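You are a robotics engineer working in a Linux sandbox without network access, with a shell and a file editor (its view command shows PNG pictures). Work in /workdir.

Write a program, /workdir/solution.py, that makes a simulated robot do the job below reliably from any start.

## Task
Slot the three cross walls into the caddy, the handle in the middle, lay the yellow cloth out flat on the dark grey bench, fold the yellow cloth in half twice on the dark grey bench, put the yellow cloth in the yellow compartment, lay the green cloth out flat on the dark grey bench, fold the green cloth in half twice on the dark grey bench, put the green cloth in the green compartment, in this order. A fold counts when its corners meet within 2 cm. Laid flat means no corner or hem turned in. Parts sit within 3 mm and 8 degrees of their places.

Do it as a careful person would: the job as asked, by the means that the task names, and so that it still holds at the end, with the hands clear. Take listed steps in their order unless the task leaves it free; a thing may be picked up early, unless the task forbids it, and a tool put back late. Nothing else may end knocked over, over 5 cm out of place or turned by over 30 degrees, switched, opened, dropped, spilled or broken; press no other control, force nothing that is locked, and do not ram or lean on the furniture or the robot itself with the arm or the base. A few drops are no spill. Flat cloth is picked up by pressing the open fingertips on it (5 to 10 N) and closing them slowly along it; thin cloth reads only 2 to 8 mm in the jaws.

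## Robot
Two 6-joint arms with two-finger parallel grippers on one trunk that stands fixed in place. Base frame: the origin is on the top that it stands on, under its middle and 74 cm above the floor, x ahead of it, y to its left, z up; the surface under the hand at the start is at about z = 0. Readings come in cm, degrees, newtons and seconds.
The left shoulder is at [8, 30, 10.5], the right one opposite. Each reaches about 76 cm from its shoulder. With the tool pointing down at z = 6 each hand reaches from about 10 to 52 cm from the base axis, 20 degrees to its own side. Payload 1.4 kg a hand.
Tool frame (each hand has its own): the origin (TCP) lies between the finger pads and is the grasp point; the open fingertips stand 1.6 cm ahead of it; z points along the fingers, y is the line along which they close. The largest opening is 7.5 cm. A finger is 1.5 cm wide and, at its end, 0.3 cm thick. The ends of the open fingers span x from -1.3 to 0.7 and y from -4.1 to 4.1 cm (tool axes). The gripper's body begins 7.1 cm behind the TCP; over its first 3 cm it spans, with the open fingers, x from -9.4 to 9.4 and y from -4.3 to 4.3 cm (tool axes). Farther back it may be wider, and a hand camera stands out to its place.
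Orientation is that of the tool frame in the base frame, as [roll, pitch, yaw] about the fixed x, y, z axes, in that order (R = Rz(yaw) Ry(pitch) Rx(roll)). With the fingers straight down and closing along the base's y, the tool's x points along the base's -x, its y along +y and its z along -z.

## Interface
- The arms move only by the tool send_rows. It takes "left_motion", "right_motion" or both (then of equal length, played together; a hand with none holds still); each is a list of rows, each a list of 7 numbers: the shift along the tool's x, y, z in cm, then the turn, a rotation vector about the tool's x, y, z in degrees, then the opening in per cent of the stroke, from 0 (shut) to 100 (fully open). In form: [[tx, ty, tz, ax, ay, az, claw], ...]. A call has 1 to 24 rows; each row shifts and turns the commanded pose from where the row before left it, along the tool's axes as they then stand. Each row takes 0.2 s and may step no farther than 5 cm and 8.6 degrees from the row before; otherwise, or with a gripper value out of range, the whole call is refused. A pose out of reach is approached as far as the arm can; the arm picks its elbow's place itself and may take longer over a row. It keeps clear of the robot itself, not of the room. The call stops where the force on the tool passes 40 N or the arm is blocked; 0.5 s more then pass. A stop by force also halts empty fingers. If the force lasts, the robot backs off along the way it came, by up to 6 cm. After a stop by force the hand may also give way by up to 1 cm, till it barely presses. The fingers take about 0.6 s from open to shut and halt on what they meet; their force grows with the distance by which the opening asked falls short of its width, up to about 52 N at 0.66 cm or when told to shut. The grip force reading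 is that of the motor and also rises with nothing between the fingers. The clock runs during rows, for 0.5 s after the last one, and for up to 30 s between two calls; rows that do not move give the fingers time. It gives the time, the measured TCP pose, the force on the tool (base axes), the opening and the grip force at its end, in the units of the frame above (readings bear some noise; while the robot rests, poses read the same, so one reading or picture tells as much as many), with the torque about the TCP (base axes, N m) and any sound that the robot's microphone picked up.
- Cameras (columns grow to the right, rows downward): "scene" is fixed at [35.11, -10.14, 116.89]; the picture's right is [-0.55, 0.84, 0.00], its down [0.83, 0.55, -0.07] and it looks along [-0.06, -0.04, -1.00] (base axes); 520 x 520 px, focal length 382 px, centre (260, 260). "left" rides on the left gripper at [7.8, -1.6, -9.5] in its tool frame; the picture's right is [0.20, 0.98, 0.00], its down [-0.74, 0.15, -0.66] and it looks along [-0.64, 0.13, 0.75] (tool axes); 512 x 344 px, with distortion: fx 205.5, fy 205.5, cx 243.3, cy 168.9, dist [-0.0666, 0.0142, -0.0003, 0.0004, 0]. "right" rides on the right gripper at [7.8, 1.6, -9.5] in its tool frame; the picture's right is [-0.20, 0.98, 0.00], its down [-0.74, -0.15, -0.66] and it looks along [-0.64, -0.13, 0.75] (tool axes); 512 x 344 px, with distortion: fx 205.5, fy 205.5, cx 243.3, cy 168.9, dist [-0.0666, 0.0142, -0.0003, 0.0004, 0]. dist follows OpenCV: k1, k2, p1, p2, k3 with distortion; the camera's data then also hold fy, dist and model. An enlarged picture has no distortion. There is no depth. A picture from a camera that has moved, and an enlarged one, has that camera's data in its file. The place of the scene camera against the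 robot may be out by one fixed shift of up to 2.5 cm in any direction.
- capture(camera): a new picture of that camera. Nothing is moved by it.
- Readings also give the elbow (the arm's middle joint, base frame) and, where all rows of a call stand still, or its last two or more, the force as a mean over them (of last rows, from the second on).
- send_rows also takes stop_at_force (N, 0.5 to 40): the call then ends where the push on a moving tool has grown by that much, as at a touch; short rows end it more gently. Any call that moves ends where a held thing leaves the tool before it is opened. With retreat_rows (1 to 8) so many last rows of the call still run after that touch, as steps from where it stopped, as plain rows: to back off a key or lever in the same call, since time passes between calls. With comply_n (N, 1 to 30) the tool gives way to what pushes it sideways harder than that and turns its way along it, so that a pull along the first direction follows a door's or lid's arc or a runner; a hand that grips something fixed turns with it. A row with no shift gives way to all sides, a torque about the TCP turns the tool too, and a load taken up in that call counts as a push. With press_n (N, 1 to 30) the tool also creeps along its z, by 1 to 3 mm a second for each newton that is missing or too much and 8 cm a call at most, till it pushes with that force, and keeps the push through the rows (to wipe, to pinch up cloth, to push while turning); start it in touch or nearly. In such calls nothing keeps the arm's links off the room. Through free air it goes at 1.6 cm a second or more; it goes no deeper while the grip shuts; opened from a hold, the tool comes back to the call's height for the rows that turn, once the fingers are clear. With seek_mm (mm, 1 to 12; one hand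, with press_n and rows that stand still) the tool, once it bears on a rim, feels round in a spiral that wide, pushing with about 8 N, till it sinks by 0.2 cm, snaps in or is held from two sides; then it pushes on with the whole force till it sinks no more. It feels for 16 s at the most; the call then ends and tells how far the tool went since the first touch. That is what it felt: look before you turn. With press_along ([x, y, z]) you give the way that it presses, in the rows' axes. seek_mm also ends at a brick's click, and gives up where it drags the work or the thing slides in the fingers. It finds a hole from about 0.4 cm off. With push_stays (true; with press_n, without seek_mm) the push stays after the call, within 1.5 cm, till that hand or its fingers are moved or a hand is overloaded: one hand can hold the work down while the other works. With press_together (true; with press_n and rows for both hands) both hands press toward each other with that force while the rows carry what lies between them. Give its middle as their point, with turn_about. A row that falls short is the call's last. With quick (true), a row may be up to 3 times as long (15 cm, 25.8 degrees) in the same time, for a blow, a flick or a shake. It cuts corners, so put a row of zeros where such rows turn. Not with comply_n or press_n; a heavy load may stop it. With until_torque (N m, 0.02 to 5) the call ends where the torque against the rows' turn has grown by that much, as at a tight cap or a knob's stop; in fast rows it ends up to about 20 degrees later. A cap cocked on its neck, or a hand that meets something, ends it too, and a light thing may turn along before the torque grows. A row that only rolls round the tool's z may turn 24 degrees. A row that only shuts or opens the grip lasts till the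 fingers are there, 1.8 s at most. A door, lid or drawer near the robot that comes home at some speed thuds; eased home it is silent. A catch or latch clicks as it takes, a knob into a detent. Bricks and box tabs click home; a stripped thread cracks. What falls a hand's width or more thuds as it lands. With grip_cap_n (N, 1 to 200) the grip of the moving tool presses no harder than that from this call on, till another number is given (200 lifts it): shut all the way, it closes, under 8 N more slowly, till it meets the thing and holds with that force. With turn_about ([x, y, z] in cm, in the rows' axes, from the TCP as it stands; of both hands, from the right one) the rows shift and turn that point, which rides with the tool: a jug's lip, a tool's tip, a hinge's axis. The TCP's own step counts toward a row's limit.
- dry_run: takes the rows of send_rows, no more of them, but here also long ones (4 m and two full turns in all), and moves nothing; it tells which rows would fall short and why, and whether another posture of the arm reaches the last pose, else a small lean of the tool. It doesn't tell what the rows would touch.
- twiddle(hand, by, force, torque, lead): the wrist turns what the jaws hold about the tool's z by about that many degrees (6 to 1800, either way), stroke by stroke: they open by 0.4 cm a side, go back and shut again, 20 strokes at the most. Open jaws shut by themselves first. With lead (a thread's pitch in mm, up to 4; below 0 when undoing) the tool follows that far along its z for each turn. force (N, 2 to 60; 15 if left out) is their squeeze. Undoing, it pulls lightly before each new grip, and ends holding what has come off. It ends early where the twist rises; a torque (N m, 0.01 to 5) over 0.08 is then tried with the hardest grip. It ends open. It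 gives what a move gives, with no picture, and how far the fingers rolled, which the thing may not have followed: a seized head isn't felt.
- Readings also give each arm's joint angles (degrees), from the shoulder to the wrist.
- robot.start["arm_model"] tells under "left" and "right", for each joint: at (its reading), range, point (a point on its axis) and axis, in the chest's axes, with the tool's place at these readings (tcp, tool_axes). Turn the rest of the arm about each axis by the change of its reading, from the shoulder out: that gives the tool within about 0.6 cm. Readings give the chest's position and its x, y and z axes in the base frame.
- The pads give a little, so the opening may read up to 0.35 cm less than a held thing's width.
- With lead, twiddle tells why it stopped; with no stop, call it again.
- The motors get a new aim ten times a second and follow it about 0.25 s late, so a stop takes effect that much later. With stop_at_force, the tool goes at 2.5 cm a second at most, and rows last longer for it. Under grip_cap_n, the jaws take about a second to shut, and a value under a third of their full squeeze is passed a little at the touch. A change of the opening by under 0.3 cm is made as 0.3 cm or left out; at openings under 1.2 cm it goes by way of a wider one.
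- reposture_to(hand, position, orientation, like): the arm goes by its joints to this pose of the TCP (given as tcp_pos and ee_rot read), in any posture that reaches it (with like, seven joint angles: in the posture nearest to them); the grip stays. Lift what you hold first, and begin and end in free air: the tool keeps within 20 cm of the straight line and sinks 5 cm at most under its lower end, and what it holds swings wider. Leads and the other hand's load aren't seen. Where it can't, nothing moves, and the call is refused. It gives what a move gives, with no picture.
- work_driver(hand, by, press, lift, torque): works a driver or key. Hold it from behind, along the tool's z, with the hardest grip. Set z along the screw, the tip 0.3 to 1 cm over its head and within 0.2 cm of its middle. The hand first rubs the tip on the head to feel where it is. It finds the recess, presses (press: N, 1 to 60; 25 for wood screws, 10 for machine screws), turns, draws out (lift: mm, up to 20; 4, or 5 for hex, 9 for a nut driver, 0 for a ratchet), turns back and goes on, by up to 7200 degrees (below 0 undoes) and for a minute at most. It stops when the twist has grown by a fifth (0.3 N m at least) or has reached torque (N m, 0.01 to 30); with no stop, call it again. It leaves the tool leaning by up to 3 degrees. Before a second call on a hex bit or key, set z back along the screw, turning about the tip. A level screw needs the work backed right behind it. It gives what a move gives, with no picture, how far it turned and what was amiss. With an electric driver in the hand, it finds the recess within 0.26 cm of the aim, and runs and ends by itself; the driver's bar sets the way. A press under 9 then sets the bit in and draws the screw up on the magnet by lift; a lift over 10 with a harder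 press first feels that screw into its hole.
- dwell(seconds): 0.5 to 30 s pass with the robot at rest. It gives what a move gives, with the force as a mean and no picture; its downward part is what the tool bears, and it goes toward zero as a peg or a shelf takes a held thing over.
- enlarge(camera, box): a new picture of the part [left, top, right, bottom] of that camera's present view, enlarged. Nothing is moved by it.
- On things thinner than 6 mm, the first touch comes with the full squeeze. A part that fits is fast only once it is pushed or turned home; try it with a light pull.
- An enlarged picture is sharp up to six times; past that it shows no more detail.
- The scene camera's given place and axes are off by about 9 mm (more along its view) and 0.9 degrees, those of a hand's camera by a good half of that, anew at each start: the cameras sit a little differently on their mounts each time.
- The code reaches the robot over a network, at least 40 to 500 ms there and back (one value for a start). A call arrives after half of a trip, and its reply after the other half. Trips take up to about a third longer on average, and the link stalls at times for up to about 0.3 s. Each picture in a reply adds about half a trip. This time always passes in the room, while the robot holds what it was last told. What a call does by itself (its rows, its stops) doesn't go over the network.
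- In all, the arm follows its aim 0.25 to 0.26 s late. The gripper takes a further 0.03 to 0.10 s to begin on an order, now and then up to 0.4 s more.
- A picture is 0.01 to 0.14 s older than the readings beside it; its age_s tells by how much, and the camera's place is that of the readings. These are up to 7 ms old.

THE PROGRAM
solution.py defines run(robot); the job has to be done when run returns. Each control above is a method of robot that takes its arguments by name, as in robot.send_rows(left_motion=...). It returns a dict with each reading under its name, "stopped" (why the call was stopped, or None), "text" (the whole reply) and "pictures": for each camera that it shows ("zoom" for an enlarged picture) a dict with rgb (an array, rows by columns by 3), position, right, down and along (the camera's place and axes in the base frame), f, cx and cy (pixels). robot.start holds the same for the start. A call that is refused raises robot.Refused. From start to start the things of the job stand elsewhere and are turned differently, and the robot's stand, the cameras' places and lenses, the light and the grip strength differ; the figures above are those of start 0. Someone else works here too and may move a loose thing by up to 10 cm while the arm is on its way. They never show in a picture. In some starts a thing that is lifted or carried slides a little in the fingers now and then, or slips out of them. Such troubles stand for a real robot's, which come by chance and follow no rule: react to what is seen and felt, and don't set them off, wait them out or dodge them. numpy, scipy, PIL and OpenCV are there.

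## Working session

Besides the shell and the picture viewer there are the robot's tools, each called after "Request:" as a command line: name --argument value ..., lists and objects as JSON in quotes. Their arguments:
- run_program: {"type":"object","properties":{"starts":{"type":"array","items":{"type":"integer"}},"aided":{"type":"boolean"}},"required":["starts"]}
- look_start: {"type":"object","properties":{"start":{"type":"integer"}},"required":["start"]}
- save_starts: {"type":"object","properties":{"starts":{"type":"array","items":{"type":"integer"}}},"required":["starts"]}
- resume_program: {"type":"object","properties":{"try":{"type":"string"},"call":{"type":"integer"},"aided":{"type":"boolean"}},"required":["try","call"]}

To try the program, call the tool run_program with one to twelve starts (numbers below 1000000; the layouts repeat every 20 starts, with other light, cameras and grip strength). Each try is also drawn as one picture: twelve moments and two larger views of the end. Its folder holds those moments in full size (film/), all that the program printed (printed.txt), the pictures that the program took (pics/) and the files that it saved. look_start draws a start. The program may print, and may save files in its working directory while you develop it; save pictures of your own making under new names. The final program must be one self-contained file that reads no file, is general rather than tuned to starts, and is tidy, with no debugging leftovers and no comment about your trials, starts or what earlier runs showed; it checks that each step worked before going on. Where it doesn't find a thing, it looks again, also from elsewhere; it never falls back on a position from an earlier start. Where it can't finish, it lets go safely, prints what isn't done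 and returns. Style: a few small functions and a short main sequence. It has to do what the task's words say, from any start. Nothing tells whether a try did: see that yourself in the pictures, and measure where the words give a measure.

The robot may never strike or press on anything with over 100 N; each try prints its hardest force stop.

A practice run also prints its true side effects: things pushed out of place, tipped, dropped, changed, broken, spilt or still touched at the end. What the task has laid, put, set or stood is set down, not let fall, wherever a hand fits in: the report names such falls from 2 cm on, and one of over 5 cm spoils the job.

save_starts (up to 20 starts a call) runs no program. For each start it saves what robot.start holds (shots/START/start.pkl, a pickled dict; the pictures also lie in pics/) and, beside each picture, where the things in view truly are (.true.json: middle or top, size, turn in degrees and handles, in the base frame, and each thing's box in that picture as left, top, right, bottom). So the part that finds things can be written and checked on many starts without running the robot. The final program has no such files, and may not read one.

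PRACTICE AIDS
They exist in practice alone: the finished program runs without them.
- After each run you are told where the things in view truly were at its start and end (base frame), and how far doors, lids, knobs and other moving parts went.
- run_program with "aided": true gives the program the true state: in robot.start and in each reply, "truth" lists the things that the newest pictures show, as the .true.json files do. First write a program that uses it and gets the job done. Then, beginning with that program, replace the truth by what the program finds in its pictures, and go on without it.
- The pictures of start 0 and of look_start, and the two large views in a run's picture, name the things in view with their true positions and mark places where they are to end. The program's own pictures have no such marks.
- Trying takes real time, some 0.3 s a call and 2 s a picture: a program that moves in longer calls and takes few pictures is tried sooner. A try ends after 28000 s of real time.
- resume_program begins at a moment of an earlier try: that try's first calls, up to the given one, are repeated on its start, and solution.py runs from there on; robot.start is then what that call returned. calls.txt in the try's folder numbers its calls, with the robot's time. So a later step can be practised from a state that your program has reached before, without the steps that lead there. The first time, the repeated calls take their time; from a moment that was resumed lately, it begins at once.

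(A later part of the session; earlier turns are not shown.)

```bash
cd /workdir && ls src && wc -l src/* && cat src/a_head.py src/b_arm.py
```

```text
a_head.py
b_arm.py
c_view.py
d_fit.py
e_calibrate.py
f_cell.py
g_walls.py
h_cloth.py
z_dev.py
   97 src/a_head.py
  213 src/b_arm.py
   99 src/c_view.py
  231 src/d_fit.py
   67 src/e_calibrate.py
   77 src/f_cell.py
  194 src/g_walls.py
  256 src/h_cloth.py
   86 src/z_dev.py
 1320 total
"""Slot the cross walls into the caddy, then fold both cloths twice and put each in its compartment.

Lengths are in cm and angles in degrees, in the robot's base frame.
"""
import copy
import itertools

import cv2
import numpy as np
from scipy import ndimage, optimize
from scipy.spatial.transform import Rotation

X, Y, UP = np.eye(3)


class Trouble(Exception):
    """A step that cannot be done or did not work."""


class Stopped(Trouble):
    """A move that the robot cut short."""


class Lost(Trouble):
    """A thing that is not where it was thought to be."""


class Slipped(Stopped):
    """A held thing left the fingers."""


def unit(v):
    return np.asarray(v, float) / max(np.linalg.norm(v), 1e-9)


def heading(deg):
    return np.array([np.cos(np.radians(deg)), np.sin(np.radians(deg)), 0.])


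def bearing(v):
    return np.degrees(np.arctan2(v[1], v[0]))


def wrap(deg, period=360):
    return (deg + period / 2) % period - period / 2


def at(p, z=0.):
    return np.array([p[0], p[1], z], float)


def dist(p, q):
    return float(np.hypot(p[0] - q[0], p[1] - q[1]))


def turn(vector):
    return Rotation.from_rotvec(vector, degrees=True).as_matrix()


def turn_of(matrix):
    return Rotation.from_matrix(matrix).as_rotvec(degrees=True)


def tool(yaw, lean=0.):
    """Tool axes with the fingers leaning by `lean` toward `yaw`, the camera behind them."""
    c, s = np.cos(np.radians(lean)), np.sin(np.radians(lean))
    ahead = heading(yaw)
    return np.column_stack([-c * ahead - s * UP, np.cross(UP, ahead), s * ahead - c * UP])


ORIGIN = np.zeros(3), np.eye(3)


def carried(pose, start, end):
    """Where a pose (point, axes) gets to when it rides along from pose `start` to pose `end`."""
    twist = end[1] @ start[1].T
    return end[0] + twist @ (pose[0] - start[0]), twist @ pose[1]


def raised(pose, by):
    return pose[0] + by * UP, pose[1]


class Placed:
    """Something with an `origin` and `axes`."""

    @property
    def pose(self):
        return self.origin, self.axes

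    def placed(self, origin, axes):
        other = copy.copy(self)
        other.origin, other.axes = np.array(origin, float), axes
        return other

    def carried(self, start, end):
        return self.placed(*carried(self.pose, start, end))


# ---------------------------------------------------------------- arms

LINKS = np.array([26.4, 25.22, 7.4])
SHOULDER, HAND, HAND_OFFSET, TIP, STROKE, ELBOW_BEND = 2., 16.63, 4.4, 1.6, 7.5, 13.77
JOINT_LOW = np.array([-145, -88, ELBOW_BEND, -88, -88, -118])
JOINT_HIGH = np.array([145, 118, 175, 88, 88, 118])
GIVE = np.array([.41, .41, .41, 3.3, 3.3, 3.3])  # degrees that a joint yields to 1 N cm per degree
SAG = np.array([[0, 0, 0], [.13, .08, .03], [0, .06, .02], [0, 0, .25], [0, 0, 0], [0, 0, 0]])


def link_angles(q):
    return np.radians([q[1], q[1] + q[2] - ELBOW_BEND, q[1] + q[2] + q[3]])


def forward(base, q):
    """The fingertip point and tool axes at these joint angles."""
    angles = link_angles(q)
    wrist = base + (SHOULDER + LINKS @ np.sin(angles)) * heading(q[0]) + LINKS @ np.cos(angles) * UP
    axes = turn(q[0] * UP) @ Rotation.from_euler('YXZ', [q[1] + q[2] + q[3], -q[4], q[5]], degrees=True).as_matrix()
    return wrist + axes @ [HAND_OFFSET, 0, HAND + TIP], axes


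def inverse(base, tip, axes):
    """The joint angles for a pose; a point too far away gives a straight elbow."""
    upper, fore, link = LINKS
    z, wrist = axes[:, 2], tip - axes @ [HAND_OFFSET, 0, HAND + TIP] - base
    out = unit(at(wrist))
    pitch = np.arctan2(z @ out, z[2]) % (2 * np.pi)
    a, b = wrist @ out - SHOULDER - link * np.sin(pitch), wrist[2] - link * np.cos(pitch)
    elbow = np.arccos(np.clip((a * a + b * b - upper ** 2 - fore ** 2) / (2 * upper * fore), -1, 1))
    shoulder = np.arctan2(a, b) - np.arctan2(fore * np.sin(elbow), upper + fore * np.cos(elbow))
    x = np.cos(pitch) * out - np.sin(pitch) * UP
    q = np.degrees([np.arctan2(out[1], out[0]), shoulder, elbow, pitch - shoulder - elbow,
                    np.arcsin(z[1] * out[0] - z[0] * out[1]), np.arctan2(-axes[:, 1] @ x, axes[:, 0] @ x)])
    return q + [0, 0, ELBOW_BEND, -ELBOW_BEND, 0, 0]


def trailing(q, side):
    """How far each joint stays behind its command: by its load, and by its friction in the way it turns."""
    reach = LINKS @ np.sin(link_angles(q))
    return (np.array([.12 * side, -.13 - .006 * reach, -.04, 0, .007 * q[4], .14 * side]),
            np.array([.33, .1 + .029 * reach, .92, .95, .95, .82]))


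class Arm:
    """One arm. A pose is (fingertip point, tool axes) as it truly is, once `error` has been measured."""

    def __init__(self, robot, name):
        self.robot, self.name, self.reply = robot, name, robot.start
        self.side = 1 if name == 'left' else -1
        self.base = np.array([6., 30. * self.side, 10.5])
        self.error = np.zeros(15)  # joint offsets, shift of the base, shift and turn of the camera
        self.opening, self.push = self.width, 0.  # push: the force with which it is to bear down
        self.eye = View(robot.start['pictures'][name]).carried(self.reading, ORIGIN)
        self.anchor()

    def read(self, what):
        return np.array(self.reply[f'{self.name}_{what}'])

    @property
    def width(self):
        return float(self.read('gripper_width'))

    @property
    def reading(self):
        axes = Rotation.from_euler('xyz', self.read('ee_rot'), degrees=True).as_matrix()
        return self.read('tcp_pos') + TIP * axes[:, 2], axes

    @property
    def pose(self):
        return self.true(self.reading)

    def true(self, reading):
        q = inverse(self.base, *reading)
        return forward(self.base + self.error[6:9], q + self.error[:6] + SAG @ np.sin(link_angles(q)))

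    def joints(self, tip, axes):
        """What the joints read at a true pose."""
        q = inverse(self.base + self.error[6:9], tip, axes)
        return q - self.error[:6] - SAG @ np.sin(link_angles(q))

    def margin(self, tip, axes):
        """Degrees left to the nearest joint limit."""
        q = self.joints(tip, axes)
        return min((q - JOINT_LOW).min(), (JOINT_HIGH - q).min(), q[2] - ELBOW_BEND - 10)

    def anchor(self):
        """Make the commanded pose a known one: the present pose."""
        tip, axes = self.command = self.reading
        self.aim, self.lead, self.push = self.pose, np.zeros(6), 0.
        try:
            self.reply = self.robot.reposture_to(
                hand=self.name, position=(tip - TIP * axes[:, 2]).tolist(),
                orientation=Rotation.from_matrix(axes).as_euler('xyz', degrees=True).tolist())
        except self.robot.Refused:
            pass

    def attitude(self, tip, axes):
        """The tool's lean outward, lean sideways and roll, as seen from the arm's base."""
        local = turn([0, -180, 0]) @ turn(-bearing(tip - self.base) * UP) @ axes
        return Rotation.from_matrix(local).as_euler('YXZ', degrees=True) * [-1, 1, 1]

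    def reaching(self, tip, attitude):
        """The pose with this attitude, leant farther out and rolled back where the joints need it."""
        out, side, roll = attitude
        while out < 80:
            axes = turn(bearing(tip - self.base) * UP) @ Rotation.from_euler(
                'YXZ', [180 - out, side, roll], degrees=True).as_matrix()
            q = self.joints(tip, axes)
            if abs(q[5]) > JOINT_HIGH[5] - 2 and abs(roll) > 1:
                roll -= np.sign(roll)
            elif q[3] > JOINT_HIGH[3] - 2 or q[2] < ELBOW_BEND + 12:
                out += .5
            elif self.margin(tip, axes) > 1.9:
                return tip, axes
            else:
                break
        raise Trouble(f'the {self.name} hand cannot reach {tip.round(1)}')

    def between(self, start, end, count):
        """Poses and openings along the straight line between two stops."""
        a, b = self.attitude(*start[:2]), self.attitude(*end[:2])
        return [(*self.reaching(start[0] + t * (end[0] - start[0]), a + t * (b - a)), start[2] + t * (end[2] - start[2]))
                for t in np.arange(1, count + 1) / count]

    def row(self, q):
        """The row that takes the commanded pose to these joint readings."""
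        (p, a), (r, b) = self.command, forward(self.base, np.clip(q, JOINT_LOW + .5, JOINT_HIGH - .5))
        self.command = r, b
        shift = a.T @ (r - TIP * b[:, 2] - p + TIP * a[:, 2])
        return [*shift.tolist(), *turn_of(a.T @ b).tolist(), float(np.clip(100 * self.opening / STROKE, 0, 100))]

    def rows(self, poses):
        """Rows through the poses; each joint is led by its dead band in the way it turns."""
        rows, last = [], self.joints(*self.aim)
        for tip, axes, self.opening in poses:
            q = self.joints(tip, axes)
            load, band = trailing(q, self.side)
            self.lead = self.lead + np.clip(np.clip(self.lead + 8 * (q - last), -band, band) - self.lead, -1, 1)
            rise = np.array([forward(self.base, q + step)[0][2] - forward(self.base, q - step)[0][2] for step in np.eye(6) / 2])
            rows.append(self.row(q + load + self.lead - self.push * GIVE * rise))
            last, self.aim = q, (tip, axes)
        return rows

    def move(self, *stops, **how):
        drive({self: stops}, **how)

    def route(self, tip, axes, height, opening=None):
        """Stops that lead up to `height`, round the arm's base and down to the pose."""
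        start = self.aim[0]
        ends = np.array([[dist(p, self.base), bearing(p - self.base), *self.attitude(p, a)]
                         for p, a in (self.aim, (tip, axes))])
        stops = [(at(start, max(start[2], height)),)]
        for t in (1 / 3, 2 / 3, 1):
            radius, angle, *attitude = ends[0] + t * (ends[1] - ends[0])
            z = max(height, start[2] + t * (tip[2] - start[2]))
            stops.append((*self.reaching(at(self.base + radius * heading(angle), z), attitude), opening))
        return stops + [(tip, axes)]


def send(rows, **options):
    """Play rows for one arm or both; a stop leaves the commanded pose unknown, so it is set anew."""
    arms = list(rows)
    for i in range(0, len(rows[arms[0]]), 24):
        reply = arms[0].robot.send_rows(**{a.name + '_motion': rows[a][i:i + 24] for a in arms}, **options)
        for arm in arms:
            arm.reply = reply
        if reply['stopped'] or 'out of reach' in reply['text']:
            for arm in arms:
                arm.opening = rows[arm][i][6] * STROKE / 100
                arm.anchor()
            why = str(reply['stopped'] or 'a pose was out of reach')
            raise (Slipped if 'left the tool' in why else Stopped)(why)


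def drive(plans, step=3.4, spin=6., grip=2.5, **options):
    """Move arms together through stops (tip, axes, opening); None keeps what was before."""
    paths = {arm: [(*arm.aim, arm.opening)] for arm in plans}
    for stops in itertools.zip_longest(*plans.values(), fillvalue=()):
        ends = {arm: tuple(old if new is None else new for old, new in zip(paths[arm][-1], (*stop, None, None, None)))
                for arm, stop in zip(plans, stops)}
        count = 1
        while True:
            legs = {arm: arm.between(paths[arm][-1], ends[arm], count) for arm in plans}
            need = max(max(np.linalg.norm(b[0] - a[0]) / step, np.linalg.norm(turn_of(a[1].T @ b[1])) / spin,
                           abs(b[2] - a[2]) / grip)
                       for arm in plans for a, b in zip(paths[arm][-1:] + legs[arm], legs[arm]))
            if need <= 1.001 or count > 150:
                break
            count = int(np.ceil(count * need - .001))
        for arm in plans:
            paths[arm] += legs[arm]
    send({arm: arm.rows(paths[arm][1:]) for arm in plans}, **options)


def settle(*arms, within=.15, tries=3):
    """Work the arms, in free air, up to the poses they were aimed at."""
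    for _ in range(tries):
        rows = {}
        for arm in arms:
            off, twist = arm.aim[0] - arm.pose[0], turn_of(arm.aim[1] @ arm.pose[1].T)
            if np.linalg.norm(off) < within and np.linalg.norm(twist) < 4 * within:
                continue
            goal, now, start = arm.joints(*arm.aim), arm.joints(*arm.pose), inverse(arm.base, *arm.command)
            load, band = trailing(goal, arm.side)
            lag, way = start - now - load, np.sign(goal - now)
            arm.lead = np.where(abs(goal - now) > .12, way * np.clip(way * lag, band, 2.2 * band), .5 * lag)
            rows[arm] = [arm.row(start + t * (goal + load + arm.lead - start)) for t in (.5, 1, 1)]
        if not rows:
            return
        send(rows)
```

```bash
cd /workdir && cat src/c_view.py src/d_fit.py src/e_calibrate.py src/f_cell.py
```

```text
# ---------------------------------------------------------------- cameras


class View(Placed):
    """A picture and its camera."""

    def __init__(self, picture):
        self.rgb = np.ascontiguousarray(picture['rgb'], np.uint8)
        self.origin = np.array(picture['position'], float)
        self.axes = Rotation.from_matrix(np.column_stack([picture[k] for k in ('right', 'down', 'along')])).as_matrix()
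        self.focal = np.array([picture['f'], picture.get('fy', picture['f'])], float)
        self.centre = np.array([picture['cx'], picture['cy']], float) - .5
        self.lens = np.array(picture.get('dist', np.zeros(5)), float)
        self.size = np.array(self.rgb.shape[1::-1])

    def bend(self, q):
        """Lens distortion of normalised picture points."""
        k1, k2, p1, p2, k3 = self.lens
        x, y = q[..., 0], q[..., 1]
        r = np.minimum(x * x + y * y, 4)
        return np.stack([x * k + 2 * p1 * x * y + p2 * (r + 2 * x * x), y * k + p1 * (r + 2 * y * y) + 2 * p2 * x * y], -1)

    def pixels(self, points):
        local = (np.asarray(points) - self.origin) @ self.axes
        return self.centre + self.focal * self.bend(local[..., :2] / np.maximum(local[..., 2:], 1e-3))

    def rays(self, pixels):
        goal = q = (np.asarray(pixels) - self.centre) / self.focal
        for _ in range(12):
            q = q + goal - self.bend(q)
        return np.concatenate([q, np.ones_like(q[..., :1])], -1) @ self.axes.T

    def ground(self, pixels, z=0.):
        rays = self.rays(pixels)
        return self.origin + rays * (z - self.origin[2]) / rays[..., 2:]

    def holds(self, pixels, border=1):
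        return ((pixels >= border) & (pixels <= self.size - 1 - border)).all(-1)

    def sample(self, points, image=None):
        """The colours (or the values of `image`) seen at a two-dimensional array of points."""
        pixels = np.clip(self.pixels(points), -9, 9999).astype(np.float32)
        return cv2.remap(self.rgb if image is None else image, pixels[..., 0], pixels[..., 1], cv2.INTER_LINEAR)


def true_eye(arm):
    """The hand's camera as it truly sits on the tool."""
    return arm.eye.carried(ORIGIN, (arm.error[9:12], turn(arm.error[12:])))


def reading_of(arm, view):
    """What the arm read when its camera took this picture."""
    return carried(ORIGIN, arm.eye.pose, view.pose)


def mounted(arm, view):
    """A hand camera's picture, with the camera where it truly was."""
    return view.placed(*true_eye(arm).carried(ORIGIN, arm.true(reading_of(arm, view))).pose)


def capture(robot, camera):
    return View(robot.capture(camera=camera)['pictures'][camera])


def enlarge(robot, camera, view, points):
    """A new picture of the part of `view` that holds the points."""
    pixels = view.pixels(points).reshape(-1, 2)
    half = np.clip((np.ptp(pixels, axis=0) / view.size).max() / 2, 1 / 12, 1 / 2) * view.size
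    middle = np.clip((pixels.min(0) + pixels.max(0)) / 2, half, view.size - half)
    box = [int(round(v)) for v in (*(middle - half), *(middle + half))]
    return View(robot.enlarge(camera=camera, box=box)['pictures']['zoom'])


def look(arm, points=None):
    """A new picture from the hand, enlarged round the points."""
    if points is None:
        return mounted(arm, capture(arm.robot, arm.name))
    eye = true_eye(arm).carried(ORIGIN, arm.pose)
    return enlarge(arm.robot, arm.name, eye, points).carried(arm.eye.carried(ORIGIN, arm.reading).pose, eye.pose)


def viewpoint(arm, points, merit, leans=(10, 25, 40), clear=0.):
    """A pose on the arm's own side from which its camera shows the points, along a line of sight of high `merit`."""
    middle, found = points.mean(0), []
    for radius, angle, height in itertools.product(range(20, 51, 5), range(-110, 111, 10), (11, 18)):
        tip = at(arm.base + radius * heading(angle), height)
        if tip[1] * arm.side < 11 or dist(tip, (0, 0)) < 22 or min(dist(tip, p) for p in points) < clear:
            continue
        for lean, skew in itertools.product(leans, (-50, -25, 0, 25, 50)):
            pose = tip, tool(bearing(middle - tip) + skew, lean)
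            view = arm.eye.carried(ORIGIN, pose)
            pixels, way = view.pixels(points), middle - view.origin
            shown = view.holds(pixels, 10) & (pixels[:, 1] < np.clip(abs(pixels[:, 0] - view.centre[0]) + 90, 125, 230))
            if dist(view.origin, arm.base) > 13:
                found.append((shown.mean() + merit(unit(way)) - np.linalg.norm(way) / 100, len(found), pose))
    return next(pose for _, _, pose in sorted(found, reverse=True) if arm.margin(*pose) > 6)


# ---------------------------------------------------------------- finding the plywood parts

BENCH, WOOD, LIT_WOOD, CUT, YELLOW, GREEN, HIDDEN = range(7)
COLOURS = np.array([[120, 117, 125], [140, 110, 55], [220, 180, 105], [62, 44, 38], [220, 178, 50], [85, 145, 85], [0, 0, 0.]])
CONTRAST = np.array([[.25, .25, .25], [1, -1, 0], [.5, .5, -1]]).T
PITCH = 18.8
SEEN = .17  # the share of its edges that a picture must show of a thing


class Body(Placed):
    """A thing made of boxes (x, y and z range, and what its x, y and z faces show)."""

    def __init__(self, boxes):
        self.boxes, (self.origin, self.axes) = boxes, ORIGIN
        spans = np.sort(np.array([box[:3] for box in boxes], float))
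        self.low, self.high, self.faces = spans[..., 0], spans[..., 1], np.array([box[3] for box in boxes])

    def point(self, *local):
        return self.origin + self.axes @ np.array(local, float)

    def corners(self):
        return np.array([self.point(*p) for p in itertools.product(*zip(self.low.min(0), self.high.max(0)))])

    def gap(self, point):
        local = (point - self.origin) @ self.axes
        return np.linalg.norm(local - np.clip(local, self.low, self.high), axis=1).min()

    def cast(self, origin, rays):
        """How far each ray goes to this body, and what it meets there."""
        start, rays = (origin - self.origin) @ self.axes, (rays @ self.axes)[:, None] + 1e-9
        a, b = (self.low - start) / rays, (self.high - start) / rays
        near = np.minimum(a, b)
        depth = np.where((near.max(-1) < np.maximum(a, b).min(-1)) & (near.max(-1) > 0), near.max(-1), np.inf)
        box, each = depth.argmin(1), np.arange(len(depth))
        return depth[each, box], self.faces[box, near[each, box].argmax(-1)]

    def edges(self, step):
        """Points along all box edges, and the edges' directions."""
        points, ways = [], []
        for low, high in zip(self.low, self.high):
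            for k in range(3):
                count = int(round((high[k] - low[k]) / step))
                spans = [(low[i], high[i]) if high[i] - low[i] > .05 else (high[i],) for i in range(3)]
                spans[k] = low[k] + (np.arange(count) + .5) / max(count, 1) * (high[k] - low[k])
                grid = np.stack(np.meshgrid(*spans), -1).reshape(-1, 3)
                points.append(grid)
                ways.append(np.tile(np.eye(3)[k], (len(grid), 1)))
        return self.origin + np.concatenate(points) @ self.axes.T, np.concatenate(ways) @ self.axes.T


UPRIGHT = (CUT, WOOD, CUT)
CADDY = Body([((-20.2, 20.2), (-9.2, 9.2), (0, .5), (CUT, WOOD, LIT_WOOD)),
              ((.35, 18.5), (-9.1, 9.1), (.5, .52), (YELLOW,) * 3), ((-18.5, -.35), (-9.1, 9.1), (.5, .52), (GREEN,) * 3)]
             + [(x, (side * 9.2, side * 9.7), z, UPRIGHT) for side in (-1, 1)
                for x, z in [((-20.2, 20.2), (0, 1.5))] + [((end * a, end * b), (1.5, 4)) for end in (-1, 1)
                                                           for a, b in ((.3, PITCH - .3), (PITCH + .3, 20.2))]])
END_WALL = Body([((-9.1, 9.1), (-.25, .25), (0, 1), UPRIGHT), ((-10.1, 10.1), (-.25, .25), (1, 3.5), UPRIGHT)])
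HANDLE_WALL = Body(END_WALL.boxes + [((-3.45, 3.45), (-.25, .25), (5.3, 6.2), (HIDDEN, WOOD, CUT)),
                                     ((-4.2, 4.2), (-.25, .25), (3.5, 4.4), (HIDDEN, WOOD, CUT))]
                   + [((side * 2.6, side * 3.7), (-.25, .25), (4.4, 5.3), (HIDDEN, WOOD, HIDDEN)) for side in (-1, 1)])
REST = Body([((-5.6, 5.6), (-4.3, 4.3), (0, .5), (CUT, CUT, WOOD))]
            + [((side * 4, side * 5.6), (-4.3, 4.3), (.5, 1.5), (WOOD, WOOD, WOOD)) for side in (-1, 1)])
PLACES = {-3.2: END_WALL, 0: HANDLE_WALL, 3.2: END_WALL}


def rest_with(places):
    """The rest with walls standing at these places across it."""
    return Body(REST.boxes + [(x, np.add(y, place), np.add(z, .5), faces)
                              for place in places for x, y, z, faces in PLACES[place].boxes])


def hand_of(arm):
    """The gripper, as something that hides what is behind it."""
    half = arm.width / 2
    return Body([((back, .9), (side * (half - .1), side * (half + thick)), z, (HIDDEN,) * 3) for side in (-1, 1)
                 for back, thick, z in ((-1.5, .9, (-2, .2)), (-2.2, 1.5, (-4.5, -2)), (-4, 2.6, (-9, -4.5)))]
                + [((-4.5, 1.5), (-5.5, 5.5), (-20, -8.5), (HIDDEN,) * 3)]).placed(*arm.pose)


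def outline(view, body, others, step):
    """The edge points of `body` that show: points, pixels, normals in the picture and the change of colour there."""
    points, ways = body.edges(step)
    pixels = view.pixels(points)
    along = view.pixels(points + .05 * ways) - pixels
    normals = along[:, ::-1] * [1, -1] / (np.linalg.norm(along, axis=1, keepdims=True) + 1e-9)
    depth = (points - view.origin) @ view.axes[:, 2]
    keep = view.holds(pixels, 3) & (depth > 2)
    points, pixels, normals, depth = points[keep], pixels[keep], normals[keep], depth[keep]
    seen, near = [], []
    for side in (-.3, .3):
        rays = view.rays(pixels + side * normals)
        ranges, faces = np.array([b.cast(view.origin, rays) for b in (body, *others)]).transpose(1, 0, 2)
        near.append(ranges.min(0))
        seen.append(np.where(np.isinf(near[-1]), BENCH, faces[ranges.argmin(0), np.arange(len(rays))]).astype(int))
    keep = (seen[0] != seen[1]) & (np.maximum(*seen) < HIDDEN) & (abs(np.minimum(*near) - depth) < .25)
    before, after = COLOURS[seen[0][keep]], COLOURS[seen[1][keep]]
    change = (after - before) @ CONTRAST / (before + after).mean(1, keepdims=True) * 2
    return points[keep], pixels[keep], normals[keep], change


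def edge_strength(view, pixels, normals, change, offsets, blur):
    """How well the picture shows each expected edge at each offset along its normal."""
    image = view.rgb.astype(np.float32)
    spots = (pixels[:, None] + offsets[:, None] * normals[:, None]).astype(np.float32)
    profiles = cv2.remap(cv2.GaussianBlur(image, (0, 0), .5), spots[..., 0], spots[..., 1], cv2.INTER_CUBIC,
                         borderMode=cv2.BORDER_REPLICATE)
    spacing = offsets[1] - offsets[0]
    light = ndimage.gaussian_filter1d(profiles.mean(-1), 6 * blur / spacing, axis=1) + 10
    slope = ndimage.gaussian_filter1d(profiles, blur / spacing, axis=1, order=1) @ CONTRAST / (light[..., None] * spacing)
    size = np.linalg.norm(change, axis=1)
    match = np.einsum('nlk,nk->nl', slope, change / size[:, None])
    match -= .5 * np.sqrt(np.maximum((slope ** 2).sum(-1) - match ** 2, 0))
    return np.tanh(np.maximum(match, 0) * 2.5 * (blur + 1) / size[:, None])


def freedoms(pivot, shifts=(), turns=()):
    """Ways in which a body may be off, one usual error each: rows of (turn in radians, shift of the base's origin)."""
    return np.array([np.r_[0, 0, 0, shift] for shift in shifts]
                    + [np.r_[np.radians(t), np.cross(pivot, np.radians(t))] for t in turns])


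def fit(view, body, ways, others=(), step=.6):
    """Move `body` in the given ways till its edges lie on those in the picture; gives it and the share found."""
    rng, amounts, spread = np.random.default_rng(0), np.zeros(len(ways)), np.eye(len(ways))
    for blur in (5, 2.5, 1.2, .8, .8):
        points, pixels, normals, change = outline(view, body, others, step * (2 if blur > 2 else 1))
        if len(points) < 12:
            return body, 0.
        motion = np.cross(ways[:, None, :3], points) + ways[:, None, 3:]
        slopes = ((view.pixels(points + .01 * motion) - pixels) * normals).sum(-1) / .01
        offsets = np.arange(-24, 24.1) * blur / 2
        strength, each = edge_strength(view, pixels, normals, change, offsets, blur), np.arange(len(points))
        move = np.zeros(len(ways))
        if blur > 1:
            wide = ndimage.gaussian_filter1d(strength, 1.5, axis=1)
            wide[:, [0, -1]] = 0
            spread = np.linalg.inv(np.eye(len(ways)) / 2 + slopes @ slopes.T / len(points) / (6 * blur) ** 2)
            for _ in range(10):
                tries = rng.multivariate_normal(move, spread, 500)
                score = wide[each, np.clip(np.rint(tries @ slopes * 2 / blur) + 24, 0, 48).astype(int)].mean(1)
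                elite = tries[np.argsort(-score + .003 * ((tries + amounts) ** 2).sum(1))[:40]]
                move, spread = elite.mean(0), .8 * np.cov(elite.T) + .2 * spread
        for width in (2 * blur, 1.3 * blur, blur):
            pull = strength ** 3 * np.exp(-.5 * ((offsets - (move @ slopes)[:, None]) / (2 * width)) ** 2)
            peak = np.clip(pull.argmax(1), 3, 45)[:, None] + np.arange(-3, 4)
            mass = strength[each[:, None], peak] ** 4 + 1e-12
            found = (mass * offsets[peak]).sum(1) / mass.sum(1)
            weight = np.minimum(strength[each, peak[:, 3]] * 2, 1) ** 2 / (1 + ((found - move @ slopes) / width) ** 2) ** 2
            information = (slopes * weight) @ slopes.T / (2 * blur ** 2)
            move = np.linalg.solve(information + np.eye(len(ways)), (slopes * weight) @ found / (2 * blur ** 2) - amounts)
        amounts += move
        twist = move @ ways
        rotation, middle = Rotation.from_rotvec(twist[:3]).as_matrix(), points.mean(0)
        body = body.placed(middle + np.cross(twist[:3], middle) + twist[3:] + rotation @ (body.origin - middle),
                           rotation @ body.axes)
    return body, float(weight.mean())


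def on_bench(body, shift, turn_by, rise=0., tilt=0.):
    """The ways in which a thing that stands on the bench may seem to be off."""
    return freedoms(body.origin, np.diag([shift, shift, rise]), np.diag([tilt, tilt, turn_by]))


def upright(body):
    return body.placed(at(body.origin), turn(bearing(body.axes[:, 0]) * UP))


def tints(view):
    """How yellow, how green and how brown each pixel is, from 0 to 1."""
    r, g, b = cv2.GaussianBlur(view.rgb.astype(np.float32), (0, 0), .7).transpose(2, 0, 1)
    warm, green = (np.minimum(r, g) - b) / (np.maximum(r, g) + 20), (g - np.maximum(r, b)) / (g + 20)
    return {'yellow': np.clip((warm - .2) / .12, 0, 1) * (r > .92 * g) * (g > .68 * r),
            'green': np.clip((green - .06) / .08, 0, 1),
            'brown': np.clip(((r - b) / (r + 20) - .1) / .1, 0, 1) * (r > g)}


def ground_grid(low, high, cell, z=0.):
    x, y = np.meshgrid(np.arange(low[0], high[0], cell), np.arange(low[1], high[1], cell), indexing='ij')
    return np.stack([x, y, np.full_like(x, z)], -1)


def within(local, half_x, half_y, middle_x=0.):
    return 1. * (abs(local[..., 0] - middle_x) < half_x) * (abs(local[..., 1]) < half_y)


def best_match(grid, maps, pattern, reach, angles):
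    """The place, turn and score at which `pattern` (a weight for each map, from a thing's own x and y) fits best."""
    cell = grid[1, 0, 0] - grid[0, 0, 0]
    reach = round(reach / cell) * cell
    around, found = ground_grid((-reach, -reach), (reach + cell / 2,) * 2, cell), []
    for angle in angles:
        weights = pattern(around @ turn(angle * UP))
        score = sum(cv2.filter2D(np.float32(m), -1, np.float32(w), borderType=cv2.BORDER_CONSTANT) for m, w in zip(maps, weights))
        spot = np.unravel_index(score.argmax(), score.shape)
        found.append((score[spot] / np.maximum(weights, 0).sum(), angle, spot))
    score, angle, spot = max(found)
    return at(grid[spot]), angle, score


def spot_caddy(view):
    """The caddy's rough place, from its two coloured floors."""
    def pattern(local):
        ring = within(local, 25, 14.5) - within(local, 21.5, 11)
        return [within(local, 9, 9, side * PITCH / 2) - ring for side in (1, -1)]

    grid, tint = ground_grid((-15, -45), (65, 45), 1, .5), tints(view)
    place, angle, score = best_match(grid, [view.sample(grid, tint[c]) for c in ('yellow', 'green')], pattern, 29, range(0, 360, 6))
    return CADDY.placed(place, turn(angle * UP)) if score > .4 else None


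def spot_rest(view, caddy, walls):
    """The rest, in which walls stand at these places, or None."""
    def pattern(local):
        def footprint(extra):
            return np.max([within(local, 5.6 + extra, 4.3 + extra)]
                          + [within(local - y * Y, 10.1 + extra, .7 + extra) for y in walls], 0)
        return [footprint(0) - .7 * (footprint(4) - footprint(1.5))]

    grid, tint = ground_grid((-15, -60), (60, 15), .5, 1.5), tints(view)
    cloth = ndimage.binary_dilation(ndimage.binary_opening(view.sample(grid, tint['yellow']) > .5, np.ones((19, 19))), iterations=12)
    brown = view.sample(grid, tint['brown']) * ~cloth * (1 - within((grid - caddy.origin) @ caddy.axes, 21, 10.5))
    for _ in range(4):
        place, angle, _ = best_match(grid, [brown], pattern, 17, range(-90, 90, 5))
        rest = rest_with(walls).placed(place, turn(angle * UP))
        rest, share = fit(view, rest, on_bench(rest, 1, 5), [caddy])
        if share > SEEN:
            return rest
        brown *= np.linalg.norm(grid - place, axis=-1) > 9
    return None


# ---------------------------------------------------------------- measuring the robot's own errors

FINGER_ENDS = np.array([[.5, -3.95, 0], [.5, 3.95, 0]])
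USUAL_ERROR = np.array([.3, .25, .3, 2.2, 2, 2.5, .8, .8, .25, .5, .35, .5, .35, .35, .35])


def finger_apex(image, guess):
    """The pixel of the dark fingertip that stands up near `guess` in a grey picture, or None."""
    scale, reach = 4, 30
    patch = cv2.warpAffine(image, np.c_[scale * np.eye(2), scale * (reach - guess)], (2 * scale * reach,) * 2, flags=cv2.INTER_CUBIC)
    patch = cv2.GaussianBlur(patch, (0, 0), 2)
    dark, light = np.percentile(patch[-60:], 12), np.percentile(patch[:120], 30)
    for _ in range(2):
        labels, count = ndimage.label(patch < (dark + light) / 2)
        rows, columns = np.nonzero(labels == 1 + np.argmax(np.bincount(labels[-1], minlength=count + 2)[1:]))
        if len(rows) < 500 or rows.min() < 20 or light < 1.2 * dark:
            return None
        top, middle = rows.min(), int(columns[rows < rows.min() + 5].mean())
        light = np.median(patch[top - 16:top - 8, max(middle - 10, 0):middle + 10])
    apex = np.array([columns[rows < top + 5].mean(), top]) / scale + guess - reach
    return apex if dist(apex, guess) < 24 else None


def fingertips(arm, views):
    """The pixels of the open fingertips; blending the pictures evens out what lies behind them."""
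    greys = np.float32([view.rgb.max(-1) for view in (arm.eye, *views)])
    found = [[apex for image in (greys.max(0), greys.mean(0), greys[0]) if (apex := finger_apex(image, guess)) is not None]
             for guess in arm.eye.pixels(FINGER_ENDS)]
    if not all(found):
        raise Lost(f'the {arm.name} camera does not show the fingertips')
    return np.array([np.median(apexes, axis=0) for apexes in found])


class Sighting:
    """Where one hand picture shows the caddy."""

    def __init__(self, arm, view, caddy):
        self.arm, self.view, view = arm, view, mounted(arm, view)
        body, self.share = fit(view, caddy, freedoms(view.origin, 1.8 * np.eye(3), 3 * np.eye(3)), [hand_of(arm)])
        self.seen = carried(body.pose, view.pose, ORIGIN)

    def misfit(self, caddy):
        """How far the picture is from what the arm's errors and the caddy's place predict, in usual errors."""
        pose = self.arm.true(reading_of(self.arm, self.view))
        tip, axes = carried(pose, carried(self.seen, ORIGIN, mounted(self.arm, self.view).pose), caddy.pose)
        return np.r_[(tip - pose[0]) / .15, turn_of(axes @ pose[1].T) / .3] * (self.share > .25)


def solve_errors(arms, sightings, caddy):
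    """Set the arms' errors to those that explain the sightings best; gives the caddy and each sighting's misfit."""
    tips = {arm: fingertips(arm, [s.view for s in sightings if s.arm is arm]) for arm in arms}

    def apply(x):
        for arm, error in zip(arms, x[3:].reshape(len(arms), -1)):
            arm.error = error * USUAL_ERROR
        return caddy.placed(caddy.origin + at(x), turn(x[2] * UP) @ caddy.axes)

    def misfits(x):
        body = apply(x)
        off = np.concatenate([s.misfit(body) for s in sightings]
                             + [np.ravel(true_eye(arm).pixels(FINGER_ENDS) - tips[arm]) / .4 for arm in arms])
        return np.r_[off / (1 + (off / 2) ** 2) ** .25, x[:3] / 5, x[3:]]

    caddy = apply(optimize.least_squares(misfits, np.zeros(3 + 15 * len(arms)), ftol=1e-4).x)
    return caddy, [abs(s.misfit(caddy)).max() if s.share > .25 else np.inf for s in sightings]


class Cell:
    """The robot and what it knows of the things on the bench."""

    def __init__(self, robot):
        self.robot = robot
        self.arms = self.left, self.right = Arm(robot, 'left'), Arm(robot, 'right')
        self.scene = self.given = View(robot.start['pictures']['scene'])
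        self.caddy = self.rest = self.watched = None  # watched: the caddy as the left camera sees it
        self.waiting, self.slotted = list(PLACES), []  # the walls in the rest and in the caddy

    def overhead(self, points=None):
        """A new picture from the scene camera, enlarged round the points."""
        view = capture(self.robot, 'scene') if points is None else enlarge(self.robot, 'scene', self.scene, points)
        return view.carried(self.given.pose, self.scene.pose)

    def stand_aside(self, right=-65., left=-5., radius=25.):
        """Draw the hands in toward these bearings from their bases."""
        drive({arm: arm.route(*arm.reaching(at(arm.base + radius * heading(angle), 14), (5, 0, 0)), 13)
               for arm, angle in zip(self.arms, (left, right))})

    def slot(self, index):
        """The wall for a slot (-1, 0 or 1) at its place."""
        wall = END_WALL if index else HANDLE_WALL
        return wall.placed(self.caddy.point(index * PITCH, 0, .5), self.caddy.axes @ turn(90 * UP))

    def screens(self):
        """What may hide a thing from a camera."""
        return [hand_of(arm) for arm in self.arms] + [self.slot(index) for index in self.slotted]

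    def locate(self, view, body, others=(), shift=1., turn_by=2.5):
        """The thing on the bench where this picture shows it."""
        found, share = fit(view, body, on_bench(body, shift, turn_by, .25, .4), [*self.screens(), *others])
        note(f'   locate share {share:.2f} moved {found.origin - body.origin} {turn_of(found.axes @ body.axes.T)}')  # dev
        keep(view, [found], self.screens() + list(others))  # dev
        if share < SEEN:
            raise Lost('a part is not where it was')
        return found

    def search(self, what, spot):
        """What `spot` finds in a scene picture, with the arms out of the way here or there."""
        for right, left in ((-65, -5), (-100, 30), (10, -5)):
            self.stand_aside(right, left)
            found = spot(self.overhead())
            if found is not None:
                return found
        raise Trouble(f'{what} was not found')

    def find_caddy(self):
        rough = self.search('the caddy', spot_caddy)
        self.caddy = upright(self.locate(self.overhead(rough.corners()), rough, turn_by=4))

    def find_rest(self):
        self.rest = self.search('the wall rest', lambda view: spot_rest(view, self.caddy, self.waiting))


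def survey(cell):
    """Measure, on the caddy, how far the arms and the cameras are off."""
    for attempt in range(3):
        rough = (attempt == 0 and spot_caddy(cell.scene)) or cell.search('the caddy', spot_caddy)
        rough, _ = fit(cell.overhead() if attempt else cell.scene, rough, on_bench(rough, 1.5, 3, 2, .6))
        seen, share = fit(cell.overhead(rough.corners()), rough, on_bench(rough, .4, 1, 1.5, .6))
        sightings = []
        for toward, lean in ((115, 15), (80, 40), (40, 10)):
            drive({arm: arm.route(*viewpoint(arm, seen.edges(6)[0], lambda way: -abs(wrap(bearing(way) + arm.side * toward)) / 60,
                                             [lean]), 13) for arm in cell.arms})
            sightings += [Sighting(arm, capture(cell.robot, arm.name), upright(seen)) for arm in cell.arms]
        cell.caddy, misfits = solve_errors(cell.arms, sightings, upright(seen))
        note(f'survey share {share:.2f} {A(*[s.share for s in sightings])} misfits {A(*misfits)} caddy {cell.caddy.origin} {turn_of(cell.caddy.axes)[2]:.2f}')  # dev
        for arm in cell.arms:
            arm.aim = arm.pose
            note(f'   {arm.name} {arm.error}')  # dev
        if share > SEEN and sorted(misfits)[-2] < 4:
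            cell.scene = cell.scene.carried(seen.pose, cell.caddy.pose)
            return
    raise Trouble('the cameras do not agree on the caddy')
```

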